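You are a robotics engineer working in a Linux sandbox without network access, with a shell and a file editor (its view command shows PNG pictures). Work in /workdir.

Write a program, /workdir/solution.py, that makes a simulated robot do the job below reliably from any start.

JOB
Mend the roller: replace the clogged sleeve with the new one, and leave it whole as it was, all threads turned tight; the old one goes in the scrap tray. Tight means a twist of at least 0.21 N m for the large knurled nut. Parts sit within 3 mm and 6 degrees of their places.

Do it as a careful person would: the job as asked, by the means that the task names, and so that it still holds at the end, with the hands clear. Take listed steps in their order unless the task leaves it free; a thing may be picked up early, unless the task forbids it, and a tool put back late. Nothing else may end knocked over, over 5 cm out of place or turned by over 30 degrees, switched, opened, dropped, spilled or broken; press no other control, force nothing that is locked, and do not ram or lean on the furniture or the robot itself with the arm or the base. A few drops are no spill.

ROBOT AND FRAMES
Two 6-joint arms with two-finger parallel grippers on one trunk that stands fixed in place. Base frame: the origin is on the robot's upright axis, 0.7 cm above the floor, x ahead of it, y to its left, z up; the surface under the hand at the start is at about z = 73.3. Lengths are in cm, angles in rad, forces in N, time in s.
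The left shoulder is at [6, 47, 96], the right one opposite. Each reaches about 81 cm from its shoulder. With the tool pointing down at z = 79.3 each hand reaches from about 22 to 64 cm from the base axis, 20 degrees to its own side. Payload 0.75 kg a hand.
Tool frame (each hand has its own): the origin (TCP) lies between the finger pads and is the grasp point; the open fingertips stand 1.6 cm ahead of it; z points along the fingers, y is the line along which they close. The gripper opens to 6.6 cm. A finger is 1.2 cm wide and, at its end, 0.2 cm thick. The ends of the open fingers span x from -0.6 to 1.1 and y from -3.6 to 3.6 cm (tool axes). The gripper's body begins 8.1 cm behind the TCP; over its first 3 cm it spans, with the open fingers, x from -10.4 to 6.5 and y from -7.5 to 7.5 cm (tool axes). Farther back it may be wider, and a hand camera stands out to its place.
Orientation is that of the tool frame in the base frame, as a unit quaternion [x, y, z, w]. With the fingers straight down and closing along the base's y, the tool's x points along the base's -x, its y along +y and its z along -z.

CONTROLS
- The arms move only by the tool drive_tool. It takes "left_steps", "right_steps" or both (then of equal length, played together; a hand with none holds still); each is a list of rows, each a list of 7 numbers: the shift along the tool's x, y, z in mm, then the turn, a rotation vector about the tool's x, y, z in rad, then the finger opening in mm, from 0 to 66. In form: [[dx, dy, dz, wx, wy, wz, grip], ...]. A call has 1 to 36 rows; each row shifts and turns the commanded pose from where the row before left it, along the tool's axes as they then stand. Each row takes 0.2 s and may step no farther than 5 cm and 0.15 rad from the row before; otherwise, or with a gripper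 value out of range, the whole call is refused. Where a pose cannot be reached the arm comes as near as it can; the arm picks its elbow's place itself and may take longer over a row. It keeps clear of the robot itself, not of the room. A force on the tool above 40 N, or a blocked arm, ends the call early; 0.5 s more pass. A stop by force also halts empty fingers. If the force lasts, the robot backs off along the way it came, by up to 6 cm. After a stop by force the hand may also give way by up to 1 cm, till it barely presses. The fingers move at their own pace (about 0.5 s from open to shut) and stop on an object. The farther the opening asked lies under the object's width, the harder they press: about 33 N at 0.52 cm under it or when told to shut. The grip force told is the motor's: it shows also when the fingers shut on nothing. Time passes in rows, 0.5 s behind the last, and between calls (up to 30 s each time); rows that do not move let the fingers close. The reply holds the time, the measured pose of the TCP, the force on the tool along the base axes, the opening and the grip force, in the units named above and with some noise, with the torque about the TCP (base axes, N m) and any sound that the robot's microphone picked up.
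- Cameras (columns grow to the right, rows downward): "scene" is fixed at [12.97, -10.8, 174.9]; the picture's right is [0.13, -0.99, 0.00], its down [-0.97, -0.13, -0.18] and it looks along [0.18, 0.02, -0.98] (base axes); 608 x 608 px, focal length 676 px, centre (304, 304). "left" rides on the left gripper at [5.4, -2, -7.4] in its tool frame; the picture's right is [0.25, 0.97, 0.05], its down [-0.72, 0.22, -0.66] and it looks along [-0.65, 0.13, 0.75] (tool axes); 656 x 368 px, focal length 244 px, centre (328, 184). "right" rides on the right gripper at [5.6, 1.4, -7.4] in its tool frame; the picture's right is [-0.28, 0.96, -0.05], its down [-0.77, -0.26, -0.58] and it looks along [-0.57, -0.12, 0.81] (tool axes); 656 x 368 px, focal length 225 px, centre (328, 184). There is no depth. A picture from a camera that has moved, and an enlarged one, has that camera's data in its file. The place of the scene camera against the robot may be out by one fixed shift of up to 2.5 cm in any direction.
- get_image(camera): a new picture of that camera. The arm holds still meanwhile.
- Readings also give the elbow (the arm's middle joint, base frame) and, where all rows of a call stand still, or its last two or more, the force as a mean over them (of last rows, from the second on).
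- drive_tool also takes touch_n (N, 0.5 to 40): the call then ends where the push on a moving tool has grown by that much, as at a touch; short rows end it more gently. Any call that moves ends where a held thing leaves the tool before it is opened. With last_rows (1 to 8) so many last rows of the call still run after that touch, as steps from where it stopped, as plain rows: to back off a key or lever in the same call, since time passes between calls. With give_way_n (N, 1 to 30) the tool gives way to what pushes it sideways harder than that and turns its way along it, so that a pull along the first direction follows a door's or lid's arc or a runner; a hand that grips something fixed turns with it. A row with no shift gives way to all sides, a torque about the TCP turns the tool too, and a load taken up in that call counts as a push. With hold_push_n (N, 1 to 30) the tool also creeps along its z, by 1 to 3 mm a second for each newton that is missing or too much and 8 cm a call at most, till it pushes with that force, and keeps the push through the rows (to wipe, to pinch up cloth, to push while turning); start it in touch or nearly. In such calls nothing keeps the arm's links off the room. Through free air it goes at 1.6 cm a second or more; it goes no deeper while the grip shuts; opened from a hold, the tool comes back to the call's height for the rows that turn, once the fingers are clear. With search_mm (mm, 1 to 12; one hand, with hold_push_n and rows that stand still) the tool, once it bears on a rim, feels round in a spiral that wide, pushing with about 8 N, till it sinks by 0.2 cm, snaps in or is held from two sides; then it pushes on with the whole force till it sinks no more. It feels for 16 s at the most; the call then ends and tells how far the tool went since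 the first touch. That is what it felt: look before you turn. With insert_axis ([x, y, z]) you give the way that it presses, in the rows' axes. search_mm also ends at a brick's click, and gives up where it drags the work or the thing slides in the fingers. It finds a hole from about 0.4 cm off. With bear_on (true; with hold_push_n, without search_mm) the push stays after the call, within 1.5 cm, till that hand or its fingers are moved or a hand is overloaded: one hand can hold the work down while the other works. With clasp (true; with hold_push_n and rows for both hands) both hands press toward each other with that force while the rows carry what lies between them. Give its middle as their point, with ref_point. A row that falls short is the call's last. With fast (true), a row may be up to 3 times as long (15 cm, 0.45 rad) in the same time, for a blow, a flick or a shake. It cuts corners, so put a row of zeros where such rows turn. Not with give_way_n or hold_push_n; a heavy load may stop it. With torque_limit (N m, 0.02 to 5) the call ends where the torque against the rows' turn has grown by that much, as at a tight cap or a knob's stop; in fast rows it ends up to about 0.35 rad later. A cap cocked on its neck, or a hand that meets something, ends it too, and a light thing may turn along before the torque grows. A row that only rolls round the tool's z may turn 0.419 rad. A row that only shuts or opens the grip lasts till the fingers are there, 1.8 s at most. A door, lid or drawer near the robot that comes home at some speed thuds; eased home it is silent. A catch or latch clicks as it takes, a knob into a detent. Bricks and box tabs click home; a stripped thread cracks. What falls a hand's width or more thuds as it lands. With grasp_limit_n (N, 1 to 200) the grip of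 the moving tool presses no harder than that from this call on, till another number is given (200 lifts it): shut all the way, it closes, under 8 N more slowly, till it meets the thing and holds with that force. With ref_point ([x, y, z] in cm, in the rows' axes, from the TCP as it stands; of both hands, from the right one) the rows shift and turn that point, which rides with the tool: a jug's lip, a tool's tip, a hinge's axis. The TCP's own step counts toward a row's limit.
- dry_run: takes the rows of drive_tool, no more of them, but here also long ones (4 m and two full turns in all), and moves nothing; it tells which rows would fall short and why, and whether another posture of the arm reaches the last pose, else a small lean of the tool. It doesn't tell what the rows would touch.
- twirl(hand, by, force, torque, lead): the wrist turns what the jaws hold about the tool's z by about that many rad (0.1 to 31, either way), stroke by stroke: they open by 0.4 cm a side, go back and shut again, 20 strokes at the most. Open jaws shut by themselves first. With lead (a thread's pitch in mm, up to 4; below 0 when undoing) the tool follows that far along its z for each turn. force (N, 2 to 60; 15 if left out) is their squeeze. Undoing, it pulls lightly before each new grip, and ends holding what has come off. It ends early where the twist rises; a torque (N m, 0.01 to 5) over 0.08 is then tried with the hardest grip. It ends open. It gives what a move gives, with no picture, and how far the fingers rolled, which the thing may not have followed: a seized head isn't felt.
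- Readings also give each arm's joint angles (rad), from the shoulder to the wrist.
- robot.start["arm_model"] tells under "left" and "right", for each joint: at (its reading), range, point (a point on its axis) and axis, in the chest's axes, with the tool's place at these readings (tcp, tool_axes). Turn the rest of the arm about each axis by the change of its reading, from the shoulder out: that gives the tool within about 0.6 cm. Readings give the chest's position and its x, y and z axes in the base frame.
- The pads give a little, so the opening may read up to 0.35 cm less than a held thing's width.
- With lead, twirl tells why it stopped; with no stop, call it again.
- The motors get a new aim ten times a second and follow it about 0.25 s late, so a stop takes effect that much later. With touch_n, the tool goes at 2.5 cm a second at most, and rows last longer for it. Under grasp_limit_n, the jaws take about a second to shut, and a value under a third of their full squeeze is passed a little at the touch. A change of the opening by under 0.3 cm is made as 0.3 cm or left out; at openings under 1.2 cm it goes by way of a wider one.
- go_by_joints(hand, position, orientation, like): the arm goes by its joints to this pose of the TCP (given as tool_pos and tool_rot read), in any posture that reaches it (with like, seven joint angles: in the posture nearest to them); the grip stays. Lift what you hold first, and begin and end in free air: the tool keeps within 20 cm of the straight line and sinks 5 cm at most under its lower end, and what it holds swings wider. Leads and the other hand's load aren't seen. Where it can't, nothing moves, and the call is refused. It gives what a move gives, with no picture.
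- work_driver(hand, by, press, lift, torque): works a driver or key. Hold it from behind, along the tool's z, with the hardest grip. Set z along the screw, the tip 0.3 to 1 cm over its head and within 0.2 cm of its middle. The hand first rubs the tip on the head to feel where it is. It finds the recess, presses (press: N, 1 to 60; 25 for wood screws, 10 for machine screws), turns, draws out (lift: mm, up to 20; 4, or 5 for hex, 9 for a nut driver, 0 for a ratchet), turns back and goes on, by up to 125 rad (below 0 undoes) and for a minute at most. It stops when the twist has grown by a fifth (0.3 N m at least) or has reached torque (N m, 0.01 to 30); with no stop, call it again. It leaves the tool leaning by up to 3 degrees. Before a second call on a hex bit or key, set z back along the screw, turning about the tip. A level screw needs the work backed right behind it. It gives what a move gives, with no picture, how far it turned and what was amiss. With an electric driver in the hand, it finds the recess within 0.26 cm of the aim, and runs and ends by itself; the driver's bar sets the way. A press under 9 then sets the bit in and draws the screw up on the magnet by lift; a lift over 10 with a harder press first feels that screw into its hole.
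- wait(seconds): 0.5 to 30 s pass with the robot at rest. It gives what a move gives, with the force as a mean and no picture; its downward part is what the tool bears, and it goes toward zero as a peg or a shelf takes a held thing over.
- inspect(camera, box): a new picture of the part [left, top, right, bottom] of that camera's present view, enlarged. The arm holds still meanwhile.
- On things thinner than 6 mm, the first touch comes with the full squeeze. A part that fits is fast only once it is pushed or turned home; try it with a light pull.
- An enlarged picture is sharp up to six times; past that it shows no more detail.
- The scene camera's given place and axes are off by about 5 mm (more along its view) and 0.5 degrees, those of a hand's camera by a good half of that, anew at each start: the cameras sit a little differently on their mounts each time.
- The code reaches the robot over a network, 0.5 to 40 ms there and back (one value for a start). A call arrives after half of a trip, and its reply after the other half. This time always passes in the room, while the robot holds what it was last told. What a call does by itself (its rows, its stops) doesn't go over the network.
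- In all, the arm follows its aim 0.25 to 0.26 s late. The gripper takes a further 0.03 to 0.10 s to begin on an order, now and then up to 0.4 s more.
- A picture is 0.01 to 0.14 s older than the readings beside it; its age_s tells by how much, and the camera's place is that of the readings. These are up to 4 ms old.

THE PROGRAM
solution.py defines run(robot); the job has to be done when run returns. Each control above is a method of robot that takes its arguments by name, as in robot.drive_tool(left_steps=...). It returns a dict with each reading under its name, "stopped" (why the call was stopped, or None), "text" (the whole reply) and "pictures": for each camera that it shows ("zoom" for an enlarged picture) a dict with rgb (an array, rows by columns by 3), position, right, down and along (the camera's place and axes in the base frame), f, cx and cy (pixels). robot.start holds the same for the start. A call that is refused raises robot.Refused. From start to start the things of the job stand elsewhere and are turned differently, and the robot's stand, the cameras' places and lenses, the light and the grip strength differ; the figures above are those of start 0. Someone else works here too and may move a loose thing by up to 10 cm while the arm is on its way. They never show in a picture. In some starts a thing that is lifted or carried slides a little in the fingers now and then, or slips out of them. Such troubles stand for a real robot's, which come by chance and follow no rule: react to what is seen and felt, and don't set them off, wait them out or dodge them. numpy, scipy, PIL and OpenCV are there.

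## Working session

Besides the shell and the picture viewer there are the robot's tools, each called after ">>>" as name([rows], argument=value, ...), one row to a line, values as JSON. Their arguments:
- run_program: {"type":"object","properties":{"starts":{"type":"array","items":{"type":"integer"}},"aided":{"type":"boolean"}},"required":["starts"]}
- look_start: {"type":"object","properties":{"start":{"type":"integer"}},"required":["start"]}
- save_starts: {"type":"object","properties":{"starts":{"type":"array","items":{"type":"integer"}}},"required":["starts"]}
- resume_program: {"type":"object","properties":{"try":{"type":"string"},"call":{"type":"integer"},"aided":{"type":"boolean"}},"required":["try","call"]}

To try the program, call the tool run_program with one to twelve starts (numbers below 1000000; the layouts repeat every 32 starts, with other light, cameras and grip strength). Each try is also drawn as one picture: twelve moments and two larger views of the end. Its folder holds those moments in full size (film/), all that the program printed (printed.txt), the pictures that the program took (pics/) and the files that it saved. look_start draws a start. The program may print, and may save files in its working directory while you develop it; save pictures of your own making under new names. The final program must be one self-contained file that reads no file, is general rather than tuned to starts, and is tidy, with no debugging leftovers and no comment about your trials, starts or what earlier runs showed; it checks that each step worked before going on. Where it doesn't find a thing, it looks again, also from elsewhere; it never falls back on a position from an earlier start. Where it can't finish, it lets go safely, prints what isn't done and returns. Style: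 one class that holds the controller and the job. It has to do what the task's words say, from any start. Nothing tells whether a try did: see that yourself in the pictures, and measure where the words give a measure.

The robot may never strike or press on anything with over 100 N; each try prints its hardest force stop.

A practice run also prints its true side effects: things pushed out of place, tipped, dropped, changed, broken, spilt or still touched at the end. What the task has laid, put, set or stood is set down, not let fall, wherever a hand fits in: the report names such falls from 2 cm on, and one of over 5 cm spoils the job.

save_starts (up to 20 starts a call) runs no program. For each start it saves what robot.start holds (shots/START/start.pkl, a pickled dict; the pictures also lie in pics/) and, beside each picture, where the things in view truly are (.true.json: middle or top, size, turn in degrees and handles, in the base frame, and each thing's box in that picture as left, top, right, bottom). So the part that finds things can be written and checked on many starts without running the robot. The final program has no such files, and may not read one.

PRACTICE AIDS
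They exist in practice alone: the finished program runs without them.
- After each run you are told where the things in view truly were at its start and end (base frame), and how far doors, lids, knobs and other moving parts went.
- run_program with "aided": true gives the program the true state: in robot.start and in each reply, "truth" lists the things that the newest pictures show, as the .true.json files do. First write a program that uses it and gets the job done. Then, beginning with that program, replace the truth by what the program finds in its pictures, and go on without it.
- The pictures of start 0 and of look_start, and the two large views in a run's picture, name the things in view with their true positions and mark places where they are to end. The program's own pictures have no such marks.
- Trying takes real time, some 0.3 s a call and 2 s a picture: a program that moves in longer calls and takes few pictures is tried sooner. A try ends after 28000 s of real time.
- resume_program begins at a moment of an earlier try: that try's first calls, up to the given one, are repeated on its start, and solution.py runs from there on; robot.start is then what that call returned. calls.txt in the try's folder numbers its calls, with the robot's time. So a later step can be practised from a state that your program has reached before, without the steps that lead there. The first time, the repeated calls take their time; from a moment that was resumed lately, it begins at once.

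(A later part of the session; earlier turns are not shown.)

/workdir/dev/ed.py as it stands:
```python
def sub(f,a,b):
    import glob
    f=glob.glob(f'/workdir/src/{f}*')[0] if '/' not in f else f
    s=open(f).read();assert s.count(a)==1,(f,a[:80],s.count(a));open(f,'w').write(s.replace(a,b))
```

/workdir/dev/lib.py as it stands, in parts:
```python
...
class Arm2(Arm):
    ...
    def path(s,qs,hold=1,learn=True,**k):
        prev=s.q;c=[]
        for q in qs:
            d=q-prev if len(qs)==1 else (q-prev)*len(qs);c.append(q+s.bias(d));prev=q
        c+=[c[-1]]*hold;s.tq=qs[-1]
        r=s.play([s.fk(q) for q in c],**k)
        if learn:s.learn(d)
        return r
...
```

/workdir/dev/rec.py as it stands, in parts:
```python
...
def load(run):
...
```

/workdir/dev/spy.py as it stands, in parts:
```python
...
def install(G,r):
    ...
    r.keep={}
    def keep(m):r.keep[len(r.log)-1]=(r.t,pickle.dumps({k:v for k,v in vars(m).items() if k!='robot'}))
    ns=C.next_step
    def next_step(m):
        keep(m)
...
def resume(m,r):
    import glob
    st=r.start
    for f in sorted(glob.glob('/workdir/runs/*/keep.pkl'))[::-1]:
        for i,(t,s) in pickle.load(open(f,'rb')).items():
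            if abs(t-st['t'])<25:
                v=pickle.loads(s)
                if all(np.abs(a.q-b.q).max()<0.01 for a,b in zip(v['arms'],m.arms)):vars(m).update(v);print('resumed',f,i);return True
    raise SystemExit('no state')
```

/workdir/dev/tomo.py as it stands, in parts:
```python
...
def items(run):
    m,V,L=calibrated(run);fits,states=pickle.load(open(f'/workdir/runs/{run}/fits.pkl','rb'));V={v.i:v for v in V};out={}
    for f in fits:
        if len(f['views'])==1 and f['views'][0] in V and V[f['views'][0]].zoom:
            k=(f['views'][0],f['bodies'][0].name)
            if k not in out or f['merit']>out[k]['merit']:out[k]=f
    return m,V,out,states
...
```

```bash
cd /workdir && rm runs/027_start*/keep.pkl && python3 - <<'E'
import sys;sys.path.insert(0,'dev')
from ed import sub
sub('dev/spy.py',"""    def keep(m):r.keep[len(r.log)-1]=(r.t,pickle.dumps({k:v for k,v in vars(m).items() if k!='robot'}))""",
"""    def keep(m):
        r.keep[len(r.log)-1]=(r.t,pickle.dumps({k:v for k,v in vars(m).items() if k not in('robot','overview')}))
        r.keep['views']=[dict(vars(v),blurred={},arm=v.arm.name) for v in m.overview]""")
sub('dev/spy.py',"""        for i,(t,s) in pickle.load(open(f,'rb')).items():""","""        K=pickle.load(open(f,'rb'));V=K.pop('views',[])
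        for i,(t,s) in K.items():""")
sub('dev/spy.py',"""vars(m).update(v);print(""","""vars(m).update(v);m.overview=[types.SimpleNamespace(**dict(w,arm=m.arms[w['arm']=='right'])) for w in V];print(""")
E
df -h /workdir | tail -1; du -sh runs; cut -c1-150 runs/027_start3/out.txt
```

```text
/dev/vda        252G  3.1G   79G   4% /
1.6G	runs
>free_hand  #1 t0.0
>look_over  #1 t0.0
 accept 0.26 (axle lower disc old sleeve) 0.10 =True #53+0 [40.68  3.29 81.93] s1.014
 accept 0.29 (new sleeve) 0.15 =True #53+0 [49.29 -3.94 75.54] s1.014
 accept 0.35 (tray) 0.15 =True #53+0 [ 36.37 -15.19  75.16] s1.007
>measure_roller  #53 t60.6
 choose_grip cap (([40.68  3.29 95.52] 0)) =(0.08 left ([0.54 0.   1.84])) #53+0 
 accept 0.39 (axle lower disc plate) 0.13 =True #60+0 d[-0.9  0.3  1.2] s1.014
 roll left -2.10 =0.13 #60+1 q-2.09 T0.13 w6.60
 roll left 4.19 =0.08 #63+1 q2.09 T-0.08 w6.60
 roll left -2.09 =0.14 #66+1 q0.01 T0.14 w6.60
 accept 0.24 (axle lower disc plate) 0.10 =True #69+0 d[ 1.2 -0.6 -3.6] s1.028
>park cap #69 t113.6
 choose_grip cap (([40.71  3.26 95.46] 2.13)) =(0.09 left ([0.54 0.   1.86])) #69+0 
 accept 0.38 (axle lower disc plate) 0.13 =True #73+0 d[-0.4  0.   0.1] s1.028
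 settle left [40.56  3.42 99.15] 0.15 = #73+1 e[-0.4 -0.7  0.4] F[ 1. -3.  4.] w6.60
 accept 0.37 (axle lower disc plate) 0.13 =True #76+0 d[-0.   0.1  0.1] s1.028
 settle left [40.77  3.14 98.01] = #76+1 e[-0.4 -0.2 -0.3] F[ 2. -3.  6.] w3.50
 press left [40.77  3.14 97.41] 5 =-0.00 #77+2 e[-0.  -0.4 -0. ] F[ 5. -6.  3.] w3.50
 shut_fingers left cap = #79+2 w1.72 33N
      ! 88 131.7 heard: pop
 press left [40.77  3.14 98.61] 30 =-0.79 #81+8 e[ 2.8 -3.6  7.9] F[-1.  0. -5.] w1.72
 press left [40.77  3.14 99.54] 12.50 =-0.29 #89+2 e[ 1.1 -1.9  2.9] F[-7. 10. -5.] w1.72
  accept 0.45 (cap) 0.15 =True #93+0 d[ 0.4 -0.1  0.2] s1.028
 check_hold left = #91+2 d[-0.4  0.1  0.3] tilt[-0.1 -0.1  0. ]
 choose_spot left =[29.55  7.35 75.65] #93+0 
  accept 0.46 (cap) 0.15 =True #98+0 d[-0.1  0.2  0.2] s1.028
 check_hold left = #96+2 d[-0.1  0.1  0.1] tilt[-0.1 -0.  -0. ]
 settle left [29.59  7.24 79.21] 0.20 = #98+1 e[1.6 0.2 1.5] F[ 2. -1.  4.] w1.72
 press left [29.59  7.24 75.71] 7.50 =1.49 #99+13 e[ 0.2  0.1 14.9] F[-4.  6. 14.] w1.72
 accept 0.49 (cap) 0.18 =True #118+0 d[-0.2 -0.   0.4] s1.028
>unscrew  #118 t158.4
 accept 0.35 (nut) 0.18 =True #124+0 d[-0.8 -0.   0.2] s1.028
 settle left [40.59  3.27 95.09] 0.30 = #124+1 e[-1.1  1.5 -1.8] F[-14.  18.  -5.] w6.60
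 roll left 2.62 =0.09 #126+1 q2.59 T-0.09 w4.70
 accept 0.41 (nut) 0.18 =True #129+0 d[ 0.7 -1.2 -0.4] s1.028
 settle left [40.67  3.15 95.05] 0.06 = #129+5 e[-0.3 -0.1 -1.1] F[ 15. -20.   3.] w4.70
 shut_fingers left nut 200 = #134+2 w2.99 33N
 roll left -5.20 =0.15 #136+1 q-2.60 T0.15 w2.92
 roll left 5.20 =0.08 #139+1 q2.60 T-0.08 w4.70
 accept 0.41 (nut) 0.18 =True #142+0 d[0.  0.2 0. ] s1.028
 settle left [40.67  3.18 95.16] 0.06 = #142+2 e[-0.2  0.6 -0. ] F[-10.  13.  -3.] w4.70
 shut_fingers left nut 12 = #144+2 w2.96 9N
 roll left -5.20 =0.14 #146+1 q-2.60 T0.14 w2.96
 roll left 5.20 =0.04 #149+1 q2.59 T-0.04 w4.66
 accept 0.41 (nut) 0.18 =True #152+0 d[ 0.1 -0.4  0.1] s1.028
 settle left [40.68  3.14 95.26] 0.06 = #152+6 e[ 0.6 -0.3  1.7] F[ 1. -1. -4.] w4.66
 shut_fingers left nut 12 = #158+2 w2.98 10N
 roll left -5.20 =0.11 #160+1 q-2.60 T0.11 w2.96
 roll left 5.20 =0.07 #163+1 q2.60 T-0.07 w4.66
 accept 0.41 (nut) 0.18 =True #166+0 d[-0.   0.   0.1] s1.028
 settle left [40.68  3.14 95.37] 0.06 = #166+8 e[-0.1 -0.5  2. ] F[-0.  0.  2.] w4.66
 shut_fingers left nut 12 = #174+2 w2.99 10N
 roll left -5.20 =0.11 #176+1 q-2.59 T0.11 w2.96
 roll left 5.19 =0.11 #179+1 q2.59 T-0.11 w4.66
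 accept 0.40 (nut) 0.18 =True #182+0 d[-0.  -0.  -0.1] s1.028
 settle left [40.67  3.14 95.47] 0.06 = #182+7 e[ 0.6 -0.6  1.5] F[ 12. -15.   2.] w4.66
 shut_fingers left nut 12 = #189+2 w2.98 10N
 roll left -5.20 =0.14 #191+1 q-2.60 T0.14 w2.98
 shut_fingers left nut = #192+1 w2.93 32N
 press left [40.66  3.01 96.37] 5 =0.59 #193+3 e[ 0.  -0.1 -5.9] F[-9. 12. -7.] w2.93
 roll left 5.20 =0.06 #199+1 q2.59 T-0.06 w4.73
 accept 0.38 (nut) 0.18 =True #202+0 d[-0.1  0.1  0.3] s1.028
 settle left [40.67  3.15 95.6 ] 0.06 = #202+2 e[-0.3  0.1 -1.1] F[ 6. -7.  4.] w4.73
 shut_fingers left nut 12 = #204+2 w3.02 9N
 roll left -5.20 =0.16 #206+1 q-2.61 T0.16 w3.01
 shut_fingers left nut = #207+1 w2.96 32N
 press left [40.69  3.18 96.06] 5 =0.60 #208+3 e[-0.1 -0.1 -6. ] F[-10.  13. -13.] w2.96
 roll left 5.21 =0.06 #214+1 q2.59 T-0.06 w4.66
 accept 0.40 (nut) 0.18 =True #217+0 d[-0.1  0.1 -0.3] s1.028
 settle left [40.66  3.16 95.67] 0.06 = #217+5 e[0.2 0.3 0.1] F[-9. 12. -2.] w4.66
 shut_fingers left nut 12 = #222+2 w3.02 9N
 roll left -5.20 =0.16 #224+1 q-2.60 T0.16 w3.02
 shut_fingers left nut = #225+1 w2.98 32N
 press left [40.69  3.22 96.04] 5 =0.56 #226+3 e[-0.5  0.2 -5.6] F[ 11. -12.  -2.] w2.98
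 roll left 5.21 =0.10 #232+1 q2.60 T-0.10 w4.67
 accept 0.41 (nut) 0.18 =True #235+0 d[ 0.1 -0.   0.3] s1.028
 settle left [40.67  3.16 95.8 ] 0.06 = #235+3 e[ 0.  -0.8  0.5] F[ 4. -6.  5.] w4.67
 shut_fingers left nut 12 = #238+2 w3.04 10N
 roll left -5.20 =0.06 #240+1 q-2.59 T0.06 w3.04
 shut_fingers left nut = #241+1 w2.98 32N
 press left [40.66  3.24 96.13] 5 =-0.26 #242+4 e[-0.4  0.4  2.6] F[-8. 10. -6.] w2.98
 roll left 2.60 =0.12 #249+1 q-0.01 T-0.12 w4.68
>park nut #251 t392.6
 choose_grip nut (([40.67  3.16 93.86] 4.59)) =(0.03 left ([0.64 0.   2.01])) #251+0 
 accept 0.36 (nut) 0.18 =True #255+0 d[-0.8  0.8  0.6] s1.028
 settle left [40.51  3.34 97.8 ] 0.15 = #255+1 e[ 0.2 -0.4  0.5] F[ 4. -2.  4.] w6.58
 accept 0.34 (nut) 0.18 =True #258+0 d[ 0.3  0.1 -0.7] s1.028
 settle left [40.75  3.07 96.55] = #258+1 e[ 0.3 -0.1 -0. ] F[ 2. -2.  5.] w4.68
 press left [40.75  3.07 95.95] 5 =-0.05 #259+3 e[-0.4 -0.2 -0.5] F[  8. -10.   4.] w4.68
 shut_fingers left nut = #262+2 w2.99 33N
 press left [40.75  3.07 97.15] 15 =0.01 #264+7 e[-1.1  0.2 -0.1] F[ 1.  0. -8.] w2.99
 press left [ 40.75   3.07 100.55] 12.50 =-0.18 #271+10 e[-1.1  0.2  1.8] F[-2.  1. -4.] w2.99
  accept 0.41 (nut) 0.15 =True #283+0 d[ 0.6 -0.3 -0.2] s1.028
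 check_hold left = #281+2 d[-0.4  0.2  0.5] tilt[-0. -1. -0.]
 choose_spot left =[27.6  -4.35 75.65] #283+0 
  accept 0.44 (nut) 0.15 =True #288+0 d[ 0.4 -0.4  0. ] s1.028
 check_hold left = #286+2 d[-0.3  0.1  0.3] tilt[-0.1 -0.3 -0. ]
 settle left [27.64 -4.53 79.36] 0.20 = #288+3 e[-0.3 -0.3 -0.4] F[  5. -14.  -6.] w2.99
 press left [27.64 -4.53 75.86] 7.50 =1.39 #291+13 e[ 0.1 -0.2 13.9] F[-2.  6. 13.] w2.99
 accept 0.46 (nut) 0.18 =True #310+0 d[-0.7  0.7  1.1] s1.028
>park bush #310 t446.1
 choose_grip bush (([40.62  3.25 91.78] 5.83)) =(0.38 left ([0.42 0.   1.82])) #310+0 
 accept 0.34 (axle lower disc plate) 0.13 =True #316+0 d[-0.5  0.5  0. ] s1.028
 settle left [40.62  3.23 95.2 ] 0.15 = #316+1 e[-0.5 -0.4  2.3] F[ 2. -2.  5.] w6.59
 accept 0.35 (axle lower disc plate) 0.13 =True #319+0 d[-0.1  0.   0.2] s1.028
 settle left [40.7   3.11 94.25] = #319+1 e[ 0.3  0.4 -0.6] F[-2.  2.  2.] w3.89
 press left [40.7   3.11 93.65] 5 =0.04 #320+2 e[0.2 0.1 0.4] F[ 3. -4.  4.] w3.89
 shut_fingers left bush = #322+2 w2.09 33N
 press left [40.7   3.11 94.85] 15 =-0.27 #324+7 e[ 0.  -0.7  2.7] F[-1. -1. -7.] w2.09
 press left [40.7   3.11 99.48] 12.50 =-0.09 #331+11 e[-0.4 -0.5  0.9] F[ 10. -14.   2.] w2.09
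  accept 0.52 (bush) 0.15 =True #344+0 d[-0.  -0.2 -0.5] s1.028
 check_hold left = #342+2 d[-0.2  0.2  0.7] tilt[-0.1  0.6  0. ]
 choose_spot left =[ 25.65 -10.2   75.65] #344+0 
  accept 0.45 (bush) 0.15 =True #349+0 d[0.2 0.4 0.9] s1.028
 check_hold left = #347+2 d[ 0.2 -0.1 -0.4] tilt[-0.1  0.2 -0. ]
 settle left [ 25.73 -10.42  79.08] 0.20 = #349+1 e[ 0.5 -0.1 -0.1] F[-1. -5.  3.] w2.09
 press left [ 25.73 -10.42  75.58] 7.50 =1.43 #350+9 e[-0.9 -0.7 14.3] F[-2.  6. 12.] w2.06
 accept 0.42 (bush) 0.18 =True #365+0 d[ 0.1  0.1 -0.3] s1.028
>park disc #365 t496.2
 choose_grip disc (([40.56  3.3  89.54] 8.09)) =(0.22 left ([0.72 0.   3.01])) #365+0 
 accept 0.31 (axle lower disc plate) 0.13 =True #371+0 d[-0.   0.4  0. ] s1.028
 settle left [40.39  3.55 94.48] 0.15 = #371+1 e[ 0.6 -0.3  1.5] F[ 2. -2.  6.] w6.58
 accept 0.32 (axle lower disc plate) 0.13 =True #374+0 d[-0.  -0.2  0.1] s1.028
 settle left [40.61  3.24 93.25] = #374+2 e[-0.2  0.1 -0.8] F[ 4. -5. -0.] w6.17
 press left [40.61  3.24 92.65] 5 =-0.14 #376+2 e[-0.5  0.1 -1.4] F[-3.  3.  2.] w6.17
 settle left [40.61  3.24 92.95] = #378+1 e[-0.3  0.2 -0.2] F[-1.  0. -6.] w6.17
 press left [40.61  3.24 92.65] 5 =0.10 #379+1 e[1.3 0.6 1. ] F[ 5. -5.  2.] w6.17
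 shut_fingers left disc = #380+2 w4.40 33N
 press left [40.61  3.24 93.85] 15 =0.09 #382+5 e[-0.5  0.5 -0.9] F[-5.  7. -4.] w4.40
 press left [ 40.61   3.24 100.74] 12.50 =0.08 #387+10 e[-0.3  0.2 -0.8] F[-3.  5. -4.] w4.40
  accept 0.45 (disc) 0.15 =True #399+0 d[ 0.8 -0.2  0.2] s1.028
 check_hold left = #397+2 d[-0.5  0.   0.3] tilt[-0.1  0.1  0.1]
 choose_spot left =[33.45 -2.4  75.65] #399+0 
  accept 0.45 (disc) 0.15 =True #404+0 d[-0.1  0.6  0.3] s1.028
 check_hold left = #402+2 d[0. 0. 0.] tilt[0.1 0.  0. ]
 settle left [33.5  -2.41 80.42] 0.20 = #404+1 e[-0.9 -0.1 -0.1] F[ 2. -3.  4.] w4.40
 press left [33.5  -2.41 76.92] 7.50 =1.48 #405+9 e[ 0.1 -0.7 14.8] F[ 0. -2. 15.] w4.40
 accept 0.44 (disc) 0.18 =True #420+0 d[-0.1  0.3 -0. ] s1.028
>scrap  #420 t546.8
 choose_grip old sleeve (([40.55  3.32 80.51] 17.14) ([ 36.37 -15.19  75.61] 4.50)) =(0.18 left ([4.59 0.   6.8 ])) #420+0 
 accept 0.33 (axle lower disc plate) 0.13 =True #426+0 d[ 0.5 -0.1 -0.2] s1.028
 settle left [39.1   5.27 92.23] 0.15 = #426+2 e[ 0.5  0.2 -0.5] F[-6.  8. -1.] w6.60
 accept 0.34 (axle lower disc plate) 0.13 =True #430+0 d[-0.2  0.1  0.3] s1.028
 settle left [40.55  3.36 89.32] = #430+2 e[ 0.2  0.3 -0.3] F[-8. 10.  2.] w6.60
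 press left [40.55  3.36 88.72] 5 =0.08 #432+2 e[ 0.3 -0.9  0.8] F[ 1. -2.  5.] w6.60
 shut_fingers left old sleeve = #434+2 w5.46 33N
 press left [40.55  3.36 89.92] 15 =0.02 #436+2 e[-0.2 -0.3 -0.2] F[ 1. -1. -6.] w5.46
 press left [ 40.55   3.36 105.86] 12.50 =-0.02 #438+11 e[ 0.6 -0.1  0.2] F[-6.  7. -5.] w5.46
  accept 0.41 (old sleeve) 0.15 =True #451+0 d[0.1 0.3 0.2] s1.028
 check_hold left = #449+2 d[ 0.   0.2 -0.2] tilt[-0. -0.  0.]
  accept 0.35 (old sleeve) 0.15 =True #457+0 d[0.1 0.2 0.2] s1.028
 check_hold left = #455+2 d[-0.   0.1  0. ] tilt[-0.1 -0.   0.1]
 settle left [ 36.37 -15.21  85.5 ] 0.20 = #457+3 e[ 0.3  1.4 -3.8] F[ 4. -4. -7.] w5.46
 press left [ 36.37 -15.21  82.  ] 7.50 =1.98 #460+7 e[ 0.2 -0.8 19.8] F[ 4. -7. 11.] w5.46
 accept 0.35 (old sleeve) 0.18 =True #473+0 d[-0.2  0.6  0.5] s1.028
>locate tray #473 t598.1
 accept 0.58 (tray) 0.15 =True #493+0 d[-0.4  1.  -0.3] s1.007
>put_on new sleeve #493 t619.7
 choose_grip new sleeve (([49.29 -3.94 75.54] 4.00) ([40.58  3.32 80.52] 17.14)) =(0.12 right ([3.95 0.   7.19])) #493+0 
 accept 0.35 (new sleeve) 0.18 =True #499+0 d[ 0.9 -0.4 -1.9] s1.028
 settle right [47.95 -5.42 87.32] 0.15 = #499+3 e[ 0.4 -0.3 -2.9] F[ 4.  5. -3.] w6.60
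 accept 0.37 (new sleeve) 0.18 =True #504+0 d[ 0.1 -0.1  0.3] s1.028
 settle right [49.41 -3.98 84.19] = #504+2 e[-0.9 -0.  -1.1] F[-11. -10.   2.] w6.60
 press right [49.41 -3.98 83.59] 5 =0.03 #506+3 e[ 0.1 -0.3  0.3] F[-5. -5.  3.] w6.60
 shut_fingers right new sleeve = #509+2 w5.44 33N
  accept 0.36 (new sleeve) 0.15 =True #514+0 d[0.9 1.4 0.3] s1.028
 check_hold right = #512+2 d[-1.1 -0.1  0.2] tilt[ 0.  -0.  -0.1]
  accept 0.38 (new sleeve) 0.15 =True #519+0 d[0.6 0.7 0.1] s1.028
 check_hold right = #517+2 d[-0.2  0.   0.1] tilt[-0.  -0.2 -0.1]
 settle right [ 40.59   3.33 106.21] 0.30 = #519+1 e[-0.9 -0.4 -1.6] F[ 5.  8. -1.] w5.44
  accept 0.33 (new sleeve) 0.15 =True #522+0 d[0.4 0.5 0.2] s1.028
 check_hold right = #520+2 d[-0. -0.  0.] tilt[-0.  0. -0.]
 settle right [ 40.58   3.32 105.21] 0.06 = #522+7 e[-0.7  0.2 -0.6] F[-11. -16.  -8.] w5.44
 press right [40.58  3.32 88.27] 7.50 0.80 =0.45 #529+19 e[0.7 0.7 4.5] F[-5. -6.  9.] w5.44
 accept 0.31 (axle lower disc plate) 0.13 =True #554+0 d[ 1.5  0.8 -0.1] s1.028
>put_on disc #554 t676.6
 choose_grip disc (([33.48 -2.58 75.27] 4.00) ([40.73  3.4  89.56] 8.09)) =(0.54 left ([0.72 0.   3.01])) #554+0 
 accept 0.40 (disc) 0.18 =True #567+0 d[-0.  -0.3 -0. ] s1.028
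 settle left [33.22 -2.54 80.21] 0.15 = #567+2 e[ 0.3 -0.2 -0.4] F[-2.  6.  2.] w6.56
 accept 0.44 (disc) 0.18 =True #571+0 d[-0.2  0.1  0.1] s1.028
 settle left [33.55 -2.62 78.97] = #571+2 e[-0.   0.1 -0.7] F[  6. -11.  -2.] w6.16
 press left [33.55 -2.62 78.37] 5 =-0.21 #573+3 e[ 0.2  0.4 -2.1] F[ 2. -2.  3.] w6.16
 settle left [33.55 -2.62 78.67] = #576+3 e[0.1 0.4 0. ] F[-6. 13.  2.] w6.16
 press left [33.55 -2.62 78.37] 5 =-0.09 #579+1 e[ 0.2 -0.3 -0.9] F[-7. 16.  2.] w6.16
 shut_fingers left disc = #580+2 w4.40 33N
  accept 0.47 (disc) 0.15 =True #585+0 d[ 1.  -0.1  0.1] s1.028
 check_hold left = #583+2 d[-1.1  0.1  0.2] tilt[ 0.   0.2 -0. ]
  accept 0.43 (disc) 0.15 =True #590+0 d[ 0.1 -0.  -0.1] s1.028
 check_hold left = #588+2 d[-0.1  0.1  0.1] tilt[-0.1 -0.2 -0. ]
 settle left [ 40.78   3.31 100.99] 0.30 = #590+1 e[ 0.7  0.  -0.7] F[ 3. -2.  4.] w4.40
 accept 0.17 (axle lower disc plate) 0.13 =True #593+0 d[-1.1  0.2 -1.2] s1.028
  accept 0.43 (disc) 0.15 =True #595+0 d[0.  0.2 0.2] s1.028
 check_hold left = #593+2 d[-0. -0. -0.] tilt[-0.1 -0.   0. ]
 settle left [40.67  3.33 99.87] 0.06 = #595+5 e[-0.7  0.6 -0. ] F[-10.  12.  -4.] w4.40
 press left [40.67  3.33 91.97] 7.50 0.40 =3.47 #600+30 e[ 0.3 -1.1 34.7] F[-2.  4. 11.] w4.40
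 press left [40.67  3.33 91.97] 15 =0.58 #630+23 e[ 0.1 -0.4  5.8] F[-5.  6. 17.] w4.40
 accept 0.26 (axle lower disc plate) 0.13 =True #659+0 d[ 0.3 -1.   0.2] s1.028
>put_on bush #659 t773.0
 choose_grip bush (([ 25.57 -10.28  75.13] 4.00) ([40.65  3.32 91.72] 5.83)) =(1.72 left ([0.49 0.   1.81])) #659+0 
 accept 0.44 (bush) 0.18 =True #665+0 d[0.1 0.  0.3] s1.028
 settle left [ 25.49 -10.11  78.57] 0.15 = #665+2 e[ 1.1  0.  -0.7] F[-2. 10.  2.] w6.60
 accept 0.46 (bush) 0.18 =True #669+0 d[ 0.2  0.1 -0.1] s1.028
 settle left [ 25.66 -10.37  77.62] = #669+1 e[-0.6  0.8 -0.5] F[-6. 18.  4.] w3.90
 press left [ 25.66 -10.37  77.02] 5 =0.08 #670+1 e[-0.7  1.3  0.8] F[-5. 17.  4.] w3.90
 shut_fingers left bush = #671+2 w2.14 33N
  accept 0.49 (bush) 0.15 =True #676+0 d[ 0.5 -0.5  0.3] s1.028
 check_hold left = #674+2 d[-0.6  0.2 -0.2] tilt[-0.1 -0.   0. ]
  accept 0.53 (bush) 0.15 =True #681+0 d[-0.   0.2  0.4] s1.028
 check_hold left = #679+2 d[ 0.1 -0.  -0. ] tilt[-0.   0.1  0. ]
 settle left [40.66  3.3  99.79] 0.30 = #681+1 e[ 0.1 -0.7  0.9] F[ 10. -15.   2.] w2.14
 accept 0.23 (axle lower disc plate) 0.13 =True #684+0 d[-0.2 -0.1 -0.1] s1.028
  accept 0.53 (bush) 0.15 =True #686+0 d[ 0.  -0.2  0.3] s1.028
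 check_hold left = #684+2 d[-0.1  0.1  0.1] tilt[-0.1 -0.1  0. ]
 settle left [40.63  3.29 98.8 ] 0.06 = #686+3 e[0.6 0.  0.4] F[-6.  9. -6.] w2.14
 press left [40.63  3.29 93.17] 7.50 0.40 =0.51 #689+20 e[ 0.6 -0.2  5.1] F[ 5. -6. 17.] w2.14
 accept 0.29 (axle lower disc plate) 0.13 =True #715+0 d[-0.2 -0.   0.4] s1.028
>put_on nut #715 t823.0
 choose_grip nut (([27.52 -4.31 75.24] 4.00) ([40.61  3.31 93.  ] 4.59)) =(0.51 left ([0.64 0.   2.01])) #715+0 
 accept 0.46 (nut) 0.18 =True #721+0 d[ 0.1 -0.   0.3] s1.028
 settle left [27.48 -4.19 79.16] 0.15 = #721+1 e[-0.8  0.3 -0.1] F[-5. 13.  3.] w6.60
 accept 0.43 (nut) 0.18 =True #724+0 d[ 0.2 -0.  -0.1] s1.028
 settle left [27.64 -4.52 77.96] = #724+2 e[-0.  -0.7 -0.1] F[  5. -14.  -4.] w4.70
 press left [27.64 -4.52 77.36] 5 =0.09 #726+2 e[ 0.1 -0.6  0.9] F[-4. 10.  3.] w4.70
 shut_fingers left nut = #728+2 w2.99 33N
  accept 0.43 (nut) 0.15 =True #733+0 d[ 0.7 -0.6 -0.8] s1.028
 check_hold left = #731+2 d[-0.8  0.3  1.3] tilt[-0.1 -0.6  0.1]
  accept 0.43 (nut) 0.15 =True #738+0 d[-0.1  0.2  0.6] s1.028
 check_hold left = #736+2 d[ 0.3 -0.1 -0.3] tilt[-0.1  0.3  0. ]
 settle left [ 40.74   3.11 100.11] 0.30 = #738+1 e[ 1.  -0.2  0.1] F[ 3. -2.  4.] w2.99
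 accept 0.28 (axle lower disc plate) 0.13 =True #741+0 d[ 0.4  0.  -0.1] s1.028
  accept 0.41 (nut) 0.15 =True #743+0 d[ 0.4  0.1 -0. ] s1.028
 check_hold left = #741+2 d[-0.3  0.1  0.3] tilt[-0.1 -0.2  0.1]
 settle left [40.76  3.12 99.12] 0.06 = #743+3 e[-0.4  0.1  0.2] F[ 8. -9.  4.] w2.99
 press left [40.76  3.12 94.73] 7.50 0.40 =1.34 #746+14 e[-0.3 -0.8 13.4] F[-7.  9.  6.] w2.99
 accept 0.37 (nut) 0.18 =True #766+0 d[-0.5 -0.5  0.3] s1.028
>screw_on  #766 t869.0
 accept 0.40 (nut) 0.18 =True #772+0 d[-0.1  0.1  0.1] s1.028
 settle left [40.58  3.27 95.89] 0.30 = #772+1 e[ 0.2 -0.1  1.7] F[-13.  18.  -5.] w6.59
 roll left 0.10 =0.10 #773+1 q0.07 T-0.10 w6.59
 roll left 0.10 =0.10 #774+1 q0.17 T-0.10 w6.59
 roll left 0.10 =0.08 #775+1 q0.27 T-0.08 w6.59
 roll left 0.10 =0.09 #776+1 q0.37 T-0.09 w6.59
 roll left 0.10 =0.06 #777+1 q0.47 T-0.06 w6.59
 roll left 0.10 =0.11 #778+1 q0.57 T-0.11 w6.59
 roll left 0.10 =0.12 #779+1 q0.67 T-0.12 w6.59
 roll left -3.28 =0.11 #781+1 q-2.59 T0.11 w4.69
 accept 0.40 (nut) 0.18 =True #784+0 d[ 0.1 -1.2  0.2] s1.028
 settle left [40.59  3.15 95.91] 0.06 = #784+2 e[-0.1 -0.3  0.2] F[  8. -12.   4.] w4.69
 shut_fingers left nut 12 = #786+2 w3.04 10N
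 roll left 5.20 =0.15 #788+1 q2.60 T-0.15 w2.96
 roll left -5.20 =0.11 #791+1 q-2.60 T0.11 w4.66
 accept 0.40 (nut) 0.18 =True #794+0 d[-0.5  0.  -1.1] s1.028
 settle left [40.55  3.16 95.8 ] 0.06 = #794+1 e[-0.3  0.2 -0.4] F[ 17. -21.   3.] w4.66
 shut_fingers left nut 12 = #795+2 w2.96 9N
 roll left 5.20 =0.16 #797+1 q2.59 T-0.16 w2.96
 roll left -5.19 =0.08 #800+1 q-2.59 T0.08 w4.66
 accept 0.41 (nut) 0.18 =True #803+0 d[-1.4  0.  -1.1] s1.028
 settle left [40.41  3.16 95.68] 0.06 = #803+3 e[0.4 0.3 0.1] F[ 16. -20.   3.] w4.66
 shut_fingers left nut 12 = #806+2 w2.98 10N
 roll left 5.20 =0.15 #808+1 q2.59 T-0.15 w2.96
 roll left -5.20 =0.12 #811+1 q-2.59 T0.12 w4.66
 accept 0.42 (nut) 0.18 =True #814+0 d[-1.   0.  -0.8] s1.028
 settle left [40.3   3.16 95.6 ] 0.06 = #814+2 e[-0.2  0.5 -0. ] F[-4.  5. -6.] w4.66
 shut_fingers left nut 12 = #816+2 w2.98 10N
 roll left 5.20 =0.15 #818+1 q2.60 T-0.15 w2.98
 roll left -5.20 =0.09 #821+1 q-2.60 T0.09 w4.67
 accept 0.38 (nut) 0.18 =True #824+0 d[ 0.2  0.3 -1.2] s1.028
 settle left [40.32  3.18 95.48] 0.06 = #824+5 e[-0.6  0.7  0.6] F[-8. 11. -6.] w4.67
 shut_fingers left nut 12 = #829+2 w3.01 9N
 roll left 5.20 =0.10 #831+1 q2.59 T-0.10 w3.01
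 roll left -5.20 =0.08 #834+1 q-2.60 T0.08 w4.70
 accept 0.40 (nut) 0.18 =True #837+0 d[-0.3 -0.  -1.1] s1.028
 settle left [40.29  3.18 95.38] 0.06 = #837+5 e[-0.6 -0.1  0.2] F[ 2. -3. -4.] w4.70
 shut_fingers left nut 12 = #842+2 w3.04 10N
 roll left 5.20 =0.15 #844+1 q2.59 T-0.15 w3.04
 roll left -5.19 =0.12 #847+1 q-2.59 T0.12 w4.73
 accept 0.41 (nut) 0.18 =True #850+0 d[-0.1 -0.1 -1. ] s1.028
 settle left [40.28  3.17 95.27] 0.06 = #850+10 e[ 0.5 -0.8  1.7] F[ 16. -19.   3.] w4.73
 shut_fingers left nut = #860+2 w2.98 33N
 >twist_home left 0.10 #862 t1061.0
  roll left 0.20 =0.15 #862+1 q-2.40 T-0.15 w2.98
  roll left 0.22 =0.15 #863+1 q-2.18 T-0.15 w2.98
  roll left 0.22 =0.15 #864+1 q-1.96 T-0.15 w2.98
  roll left 0.22 =0.13 #865+1 q-1.74 T-0.13 w2.98
  roll left 0.22 =0.13 #866+1 q-1.52 T-0.13 w2.98
  roll left 0.22 =0.14 #867+1 q-1.31 T-0.14 w2.98
  roll left 0.22 =0.10 #868+1 q-1.09 T-0.10 w2.98
  roll left 0.22 =0.10 #869+1 q-0.86 T-0.10 w2.98
  roll left 0.22 =0.14 #870+1 q-0.64 T-0.14 w2.98
  roll left 0.22 =0.13 #871+1 q-0.42 T-0.13 w2.98
  roll left 0.22 =0.10 #872+1 q-0.20 T-0.10 w2.98
  roll left 0.22 =0.15 #873+1 q0.01 T-0.15 w2.98
  roll left 0.22 =0.14 #874+1 q0.24 T-0.14 w2.98
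  roll left 0.22 =0.13 #875+1 q0.46 T-0.13 w2.98
  roll left 0.22 =0.15 #876+1 q0.68 T-0.15 w2.98
  roll left 0.22 =0.14 #877+1 q0.90 T-0.14 w2.98
  roll left 0.22 =0.12 #878+1 q1.11 T-0.12 w2.98
  roll left 0.22 =0.15 #879+1 q1.34 T-0.15 w2.98
  roll left 0.22 =0.13 #880+1 q1.55 T-0.13 w2.96
  roll left 0.22 =0.16 #881+1 q1.77 T-0.16 w2.96
  roll left 0.22 =0.14 #882+1 q1.99 T-0.14 w2.96
  roll left 0.22 =0.16 #883+1 q2.21 T-0.16 w2.96
  roll left 0.22 =0.16 #884+1 q2.44 T-0.16 w2.96
  roll left 0.22 =0.10 #885+1 q2.65 T-0.10 w2.96
 roll left -5.25 =0.09 #888+2 q-2.60 T0.09 w4.66
 accept 0.40 (nut) 0.18 =True #892+0 d[-1.1  0.3 -1. ] s1.028
 settle left [40.17  3.2  95.18] 0.06 = #892+2 e[-0.5  0.3 -0.3] F[-6.  9. -4.] w4.66
 shut_fingers left nut = #894+2 w2.98 33N
 >twist_home left 0.10 #896 t1102.3
  roll left 0.20 =0.11 #896+1 q-2.40 T-0.11 w2.98
  roll left 0.22 =0.14 #897+1 q-2.19 T-0.14 w2.98
  roll left 0.22 =0.12 #898+1 q-1.97 T-0.12 w2.98
  roll left 0.22 =0.12 #899+1 q-1.75 T-0.12 w2.98
  roll left 0.22 =0.09 #900+1 q-1.52 T-0.09 w2.98
  roll left 0.22 =0.11 #901+1 q-1.31 T-0.11 w2.98
  roll left 0.22 =0.13 #902+1 q-1.09 T-0.13 w2.98
  roll left 0.22 =0.17 #903+1 q-0.87 T-0.17 w2.98
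  roll left 0.22 =0.15 #904+1 q-0.65 T-0.15 w2.98
  roll left 0.22 =0.12 #905+1 q-0.43 T-0.12 w2.98
  roll left 0.22 =0.14 #906+1 q-0.21 T-0.14 w2.98
  roll left 0.22 =0.12 #907+1 q0.01 T-0.12 w2.98
  roll left 0.22 =0.13 #908+1 q0.23 T-0.13 w2.98
  roll left 0.22 =0.11 #909+1 q0.45 T-0.11 w2.98
  roll left 0.22 =0.11 #910+1 q0.67 T-0.11 w2.98
  roll left 0.22 =0.11 #911+1 q0.89 T-0.11 w2.98
  roll left 0.22 =0.10 #912+1 q1.11 T-0.10 w2.98
  roll left 0.22 =0.10 #913+1 q1.33 T-0.10 w2.98
  roll left 0.22 =0.11 #914+1 q1.55 T-0.11 w2.98
  roll left 0.22 =0.14 #915+1 q1.77 T-0.14 w2.98
  roll left 0.22 =0.15 #916+1 q1.99 T-0.15 w2.98
  roll left 0.22 =0.11 #917+1 q2.21 T-0.11 w2.98
  roll left 0.22 =0.11 #918+1 q2.43 T-0.11 w2.98
  roll left 0.22 =0.16 #919+1 q2.65 T-0.16 w2.98
 roll left -5.25 =0.12 #922+2 q-2.60 T0.12 w4.67
 accept 0.38 (nut) 0.18 =True #926+0 d[ 0.   0.1 -1.5] s1.028
 settle left [40.17  3.2  95.03] 0.06 = #926+1 e[0.1 0.1 0.6] F[-9. 10. -5.] w4.67
 shut_fingers left nut = #927+2 w2.93 33N
 >twist_home left 0.10 #929 t1138.2
  roll left 0.20 =0.18 #929+1 q-2.41 T-0.18 w2.93
  roll left 0.21 =0.25 #930+1 q-2.21 T-0.25 w2.93
  roll left 0.16 =0.32 #931+1 q-2.05 T-0.32 w2.93
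  roll left 0.10 =0.49 #932+1 q-1.95 T-0.49 w2.93
 roll left 1.96 =0.09 #935+1 q-0.01 T-0.09 w4.64
>put_on cap #937 t1148.7
 choose_grip cap (([29.54  7.34 75.27] 4.00) ([40.17  3.2  95.45] 2.13)) =(0.91 left ([0.54 0.   1.86])) #937+0 
 accept 0.50 (cap) 0.18 =True #943+0 d[-0.3  0.3 -0. ] s1.028
 settle left [29.42  7.54 78.95] 0.15 = #943+1 e[ 0.5  0.9 -0.1] F[-5.  9.  4.] w6.60
 accept 0.51 (cap) 0.18 =True #946+0 d[-0.2  0.4  0.2] s1.028
 settle left [29.58  7.26 77.82] = #946+3 e[-0.1  1.  -0.5] F[-5.  8.  3.] w3.50
 press left [29.58  7.26 77.22] 5 =0.06 #949+3 e[-0.4 -0.3  0.6] F[-0.  0.  4.] w3.50
 shut_fingers left cap = #952+2 w1.72 33N
  accept 0.42 (cap) 0.15 =True #957+0 d[ 0.2  0.2 -0.3] s1.028
 check_hold left = #955+2 d[-0.   0.2  0.3] tilt[-0.1  0.1  0. ]
  accept 0.46 (cap) 0.15 =True #962+0 d[0.  0.  0.3] s1.028
 check_hold left = #960+2 d[-0.  0.  0.] tilt[-0.1  0.1  0.1]
 settle left [40.24  3.09 99.86] 0.30 = #962+1 e[ 0.5 -1.3  0.3] F[ 1. -2.  5.] w1.72
 accept 0.20 (axle lower disc plate) 0.13 =True #965+0 d[-0.6  1.4  1.7] s1.028
  accept 0.47 (cap) 0.15 =True #967+0 d[-0.1  0.3  0.2] s1.028
 check_hold left = #965+2 d[ 0. -0. -0.] tilt[-0.1  0.  -0. ]
 settle left [40.18  3.23 99.02] 0.06 = #967+3 e[ 0.   0.6 -0.7] F[-10.  15.  -4.] w1.72
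 press left [40.18  3.23 97.1 ] 7.50 0.40 =0.45 #970+10 e[ 0.1 -0.2  4.5] F[ 0. -1. 12.] w1.72
 >push_home left #980 t1187.1
      ! 984 1191.7 heard: snap
 accept 0.27 (axle lower disc plate) 0.13 =True #991+0 d[ 0.2 -0.7 -1.4] s1.028
DONE 1202.3
real 1593 s cpu 61
```

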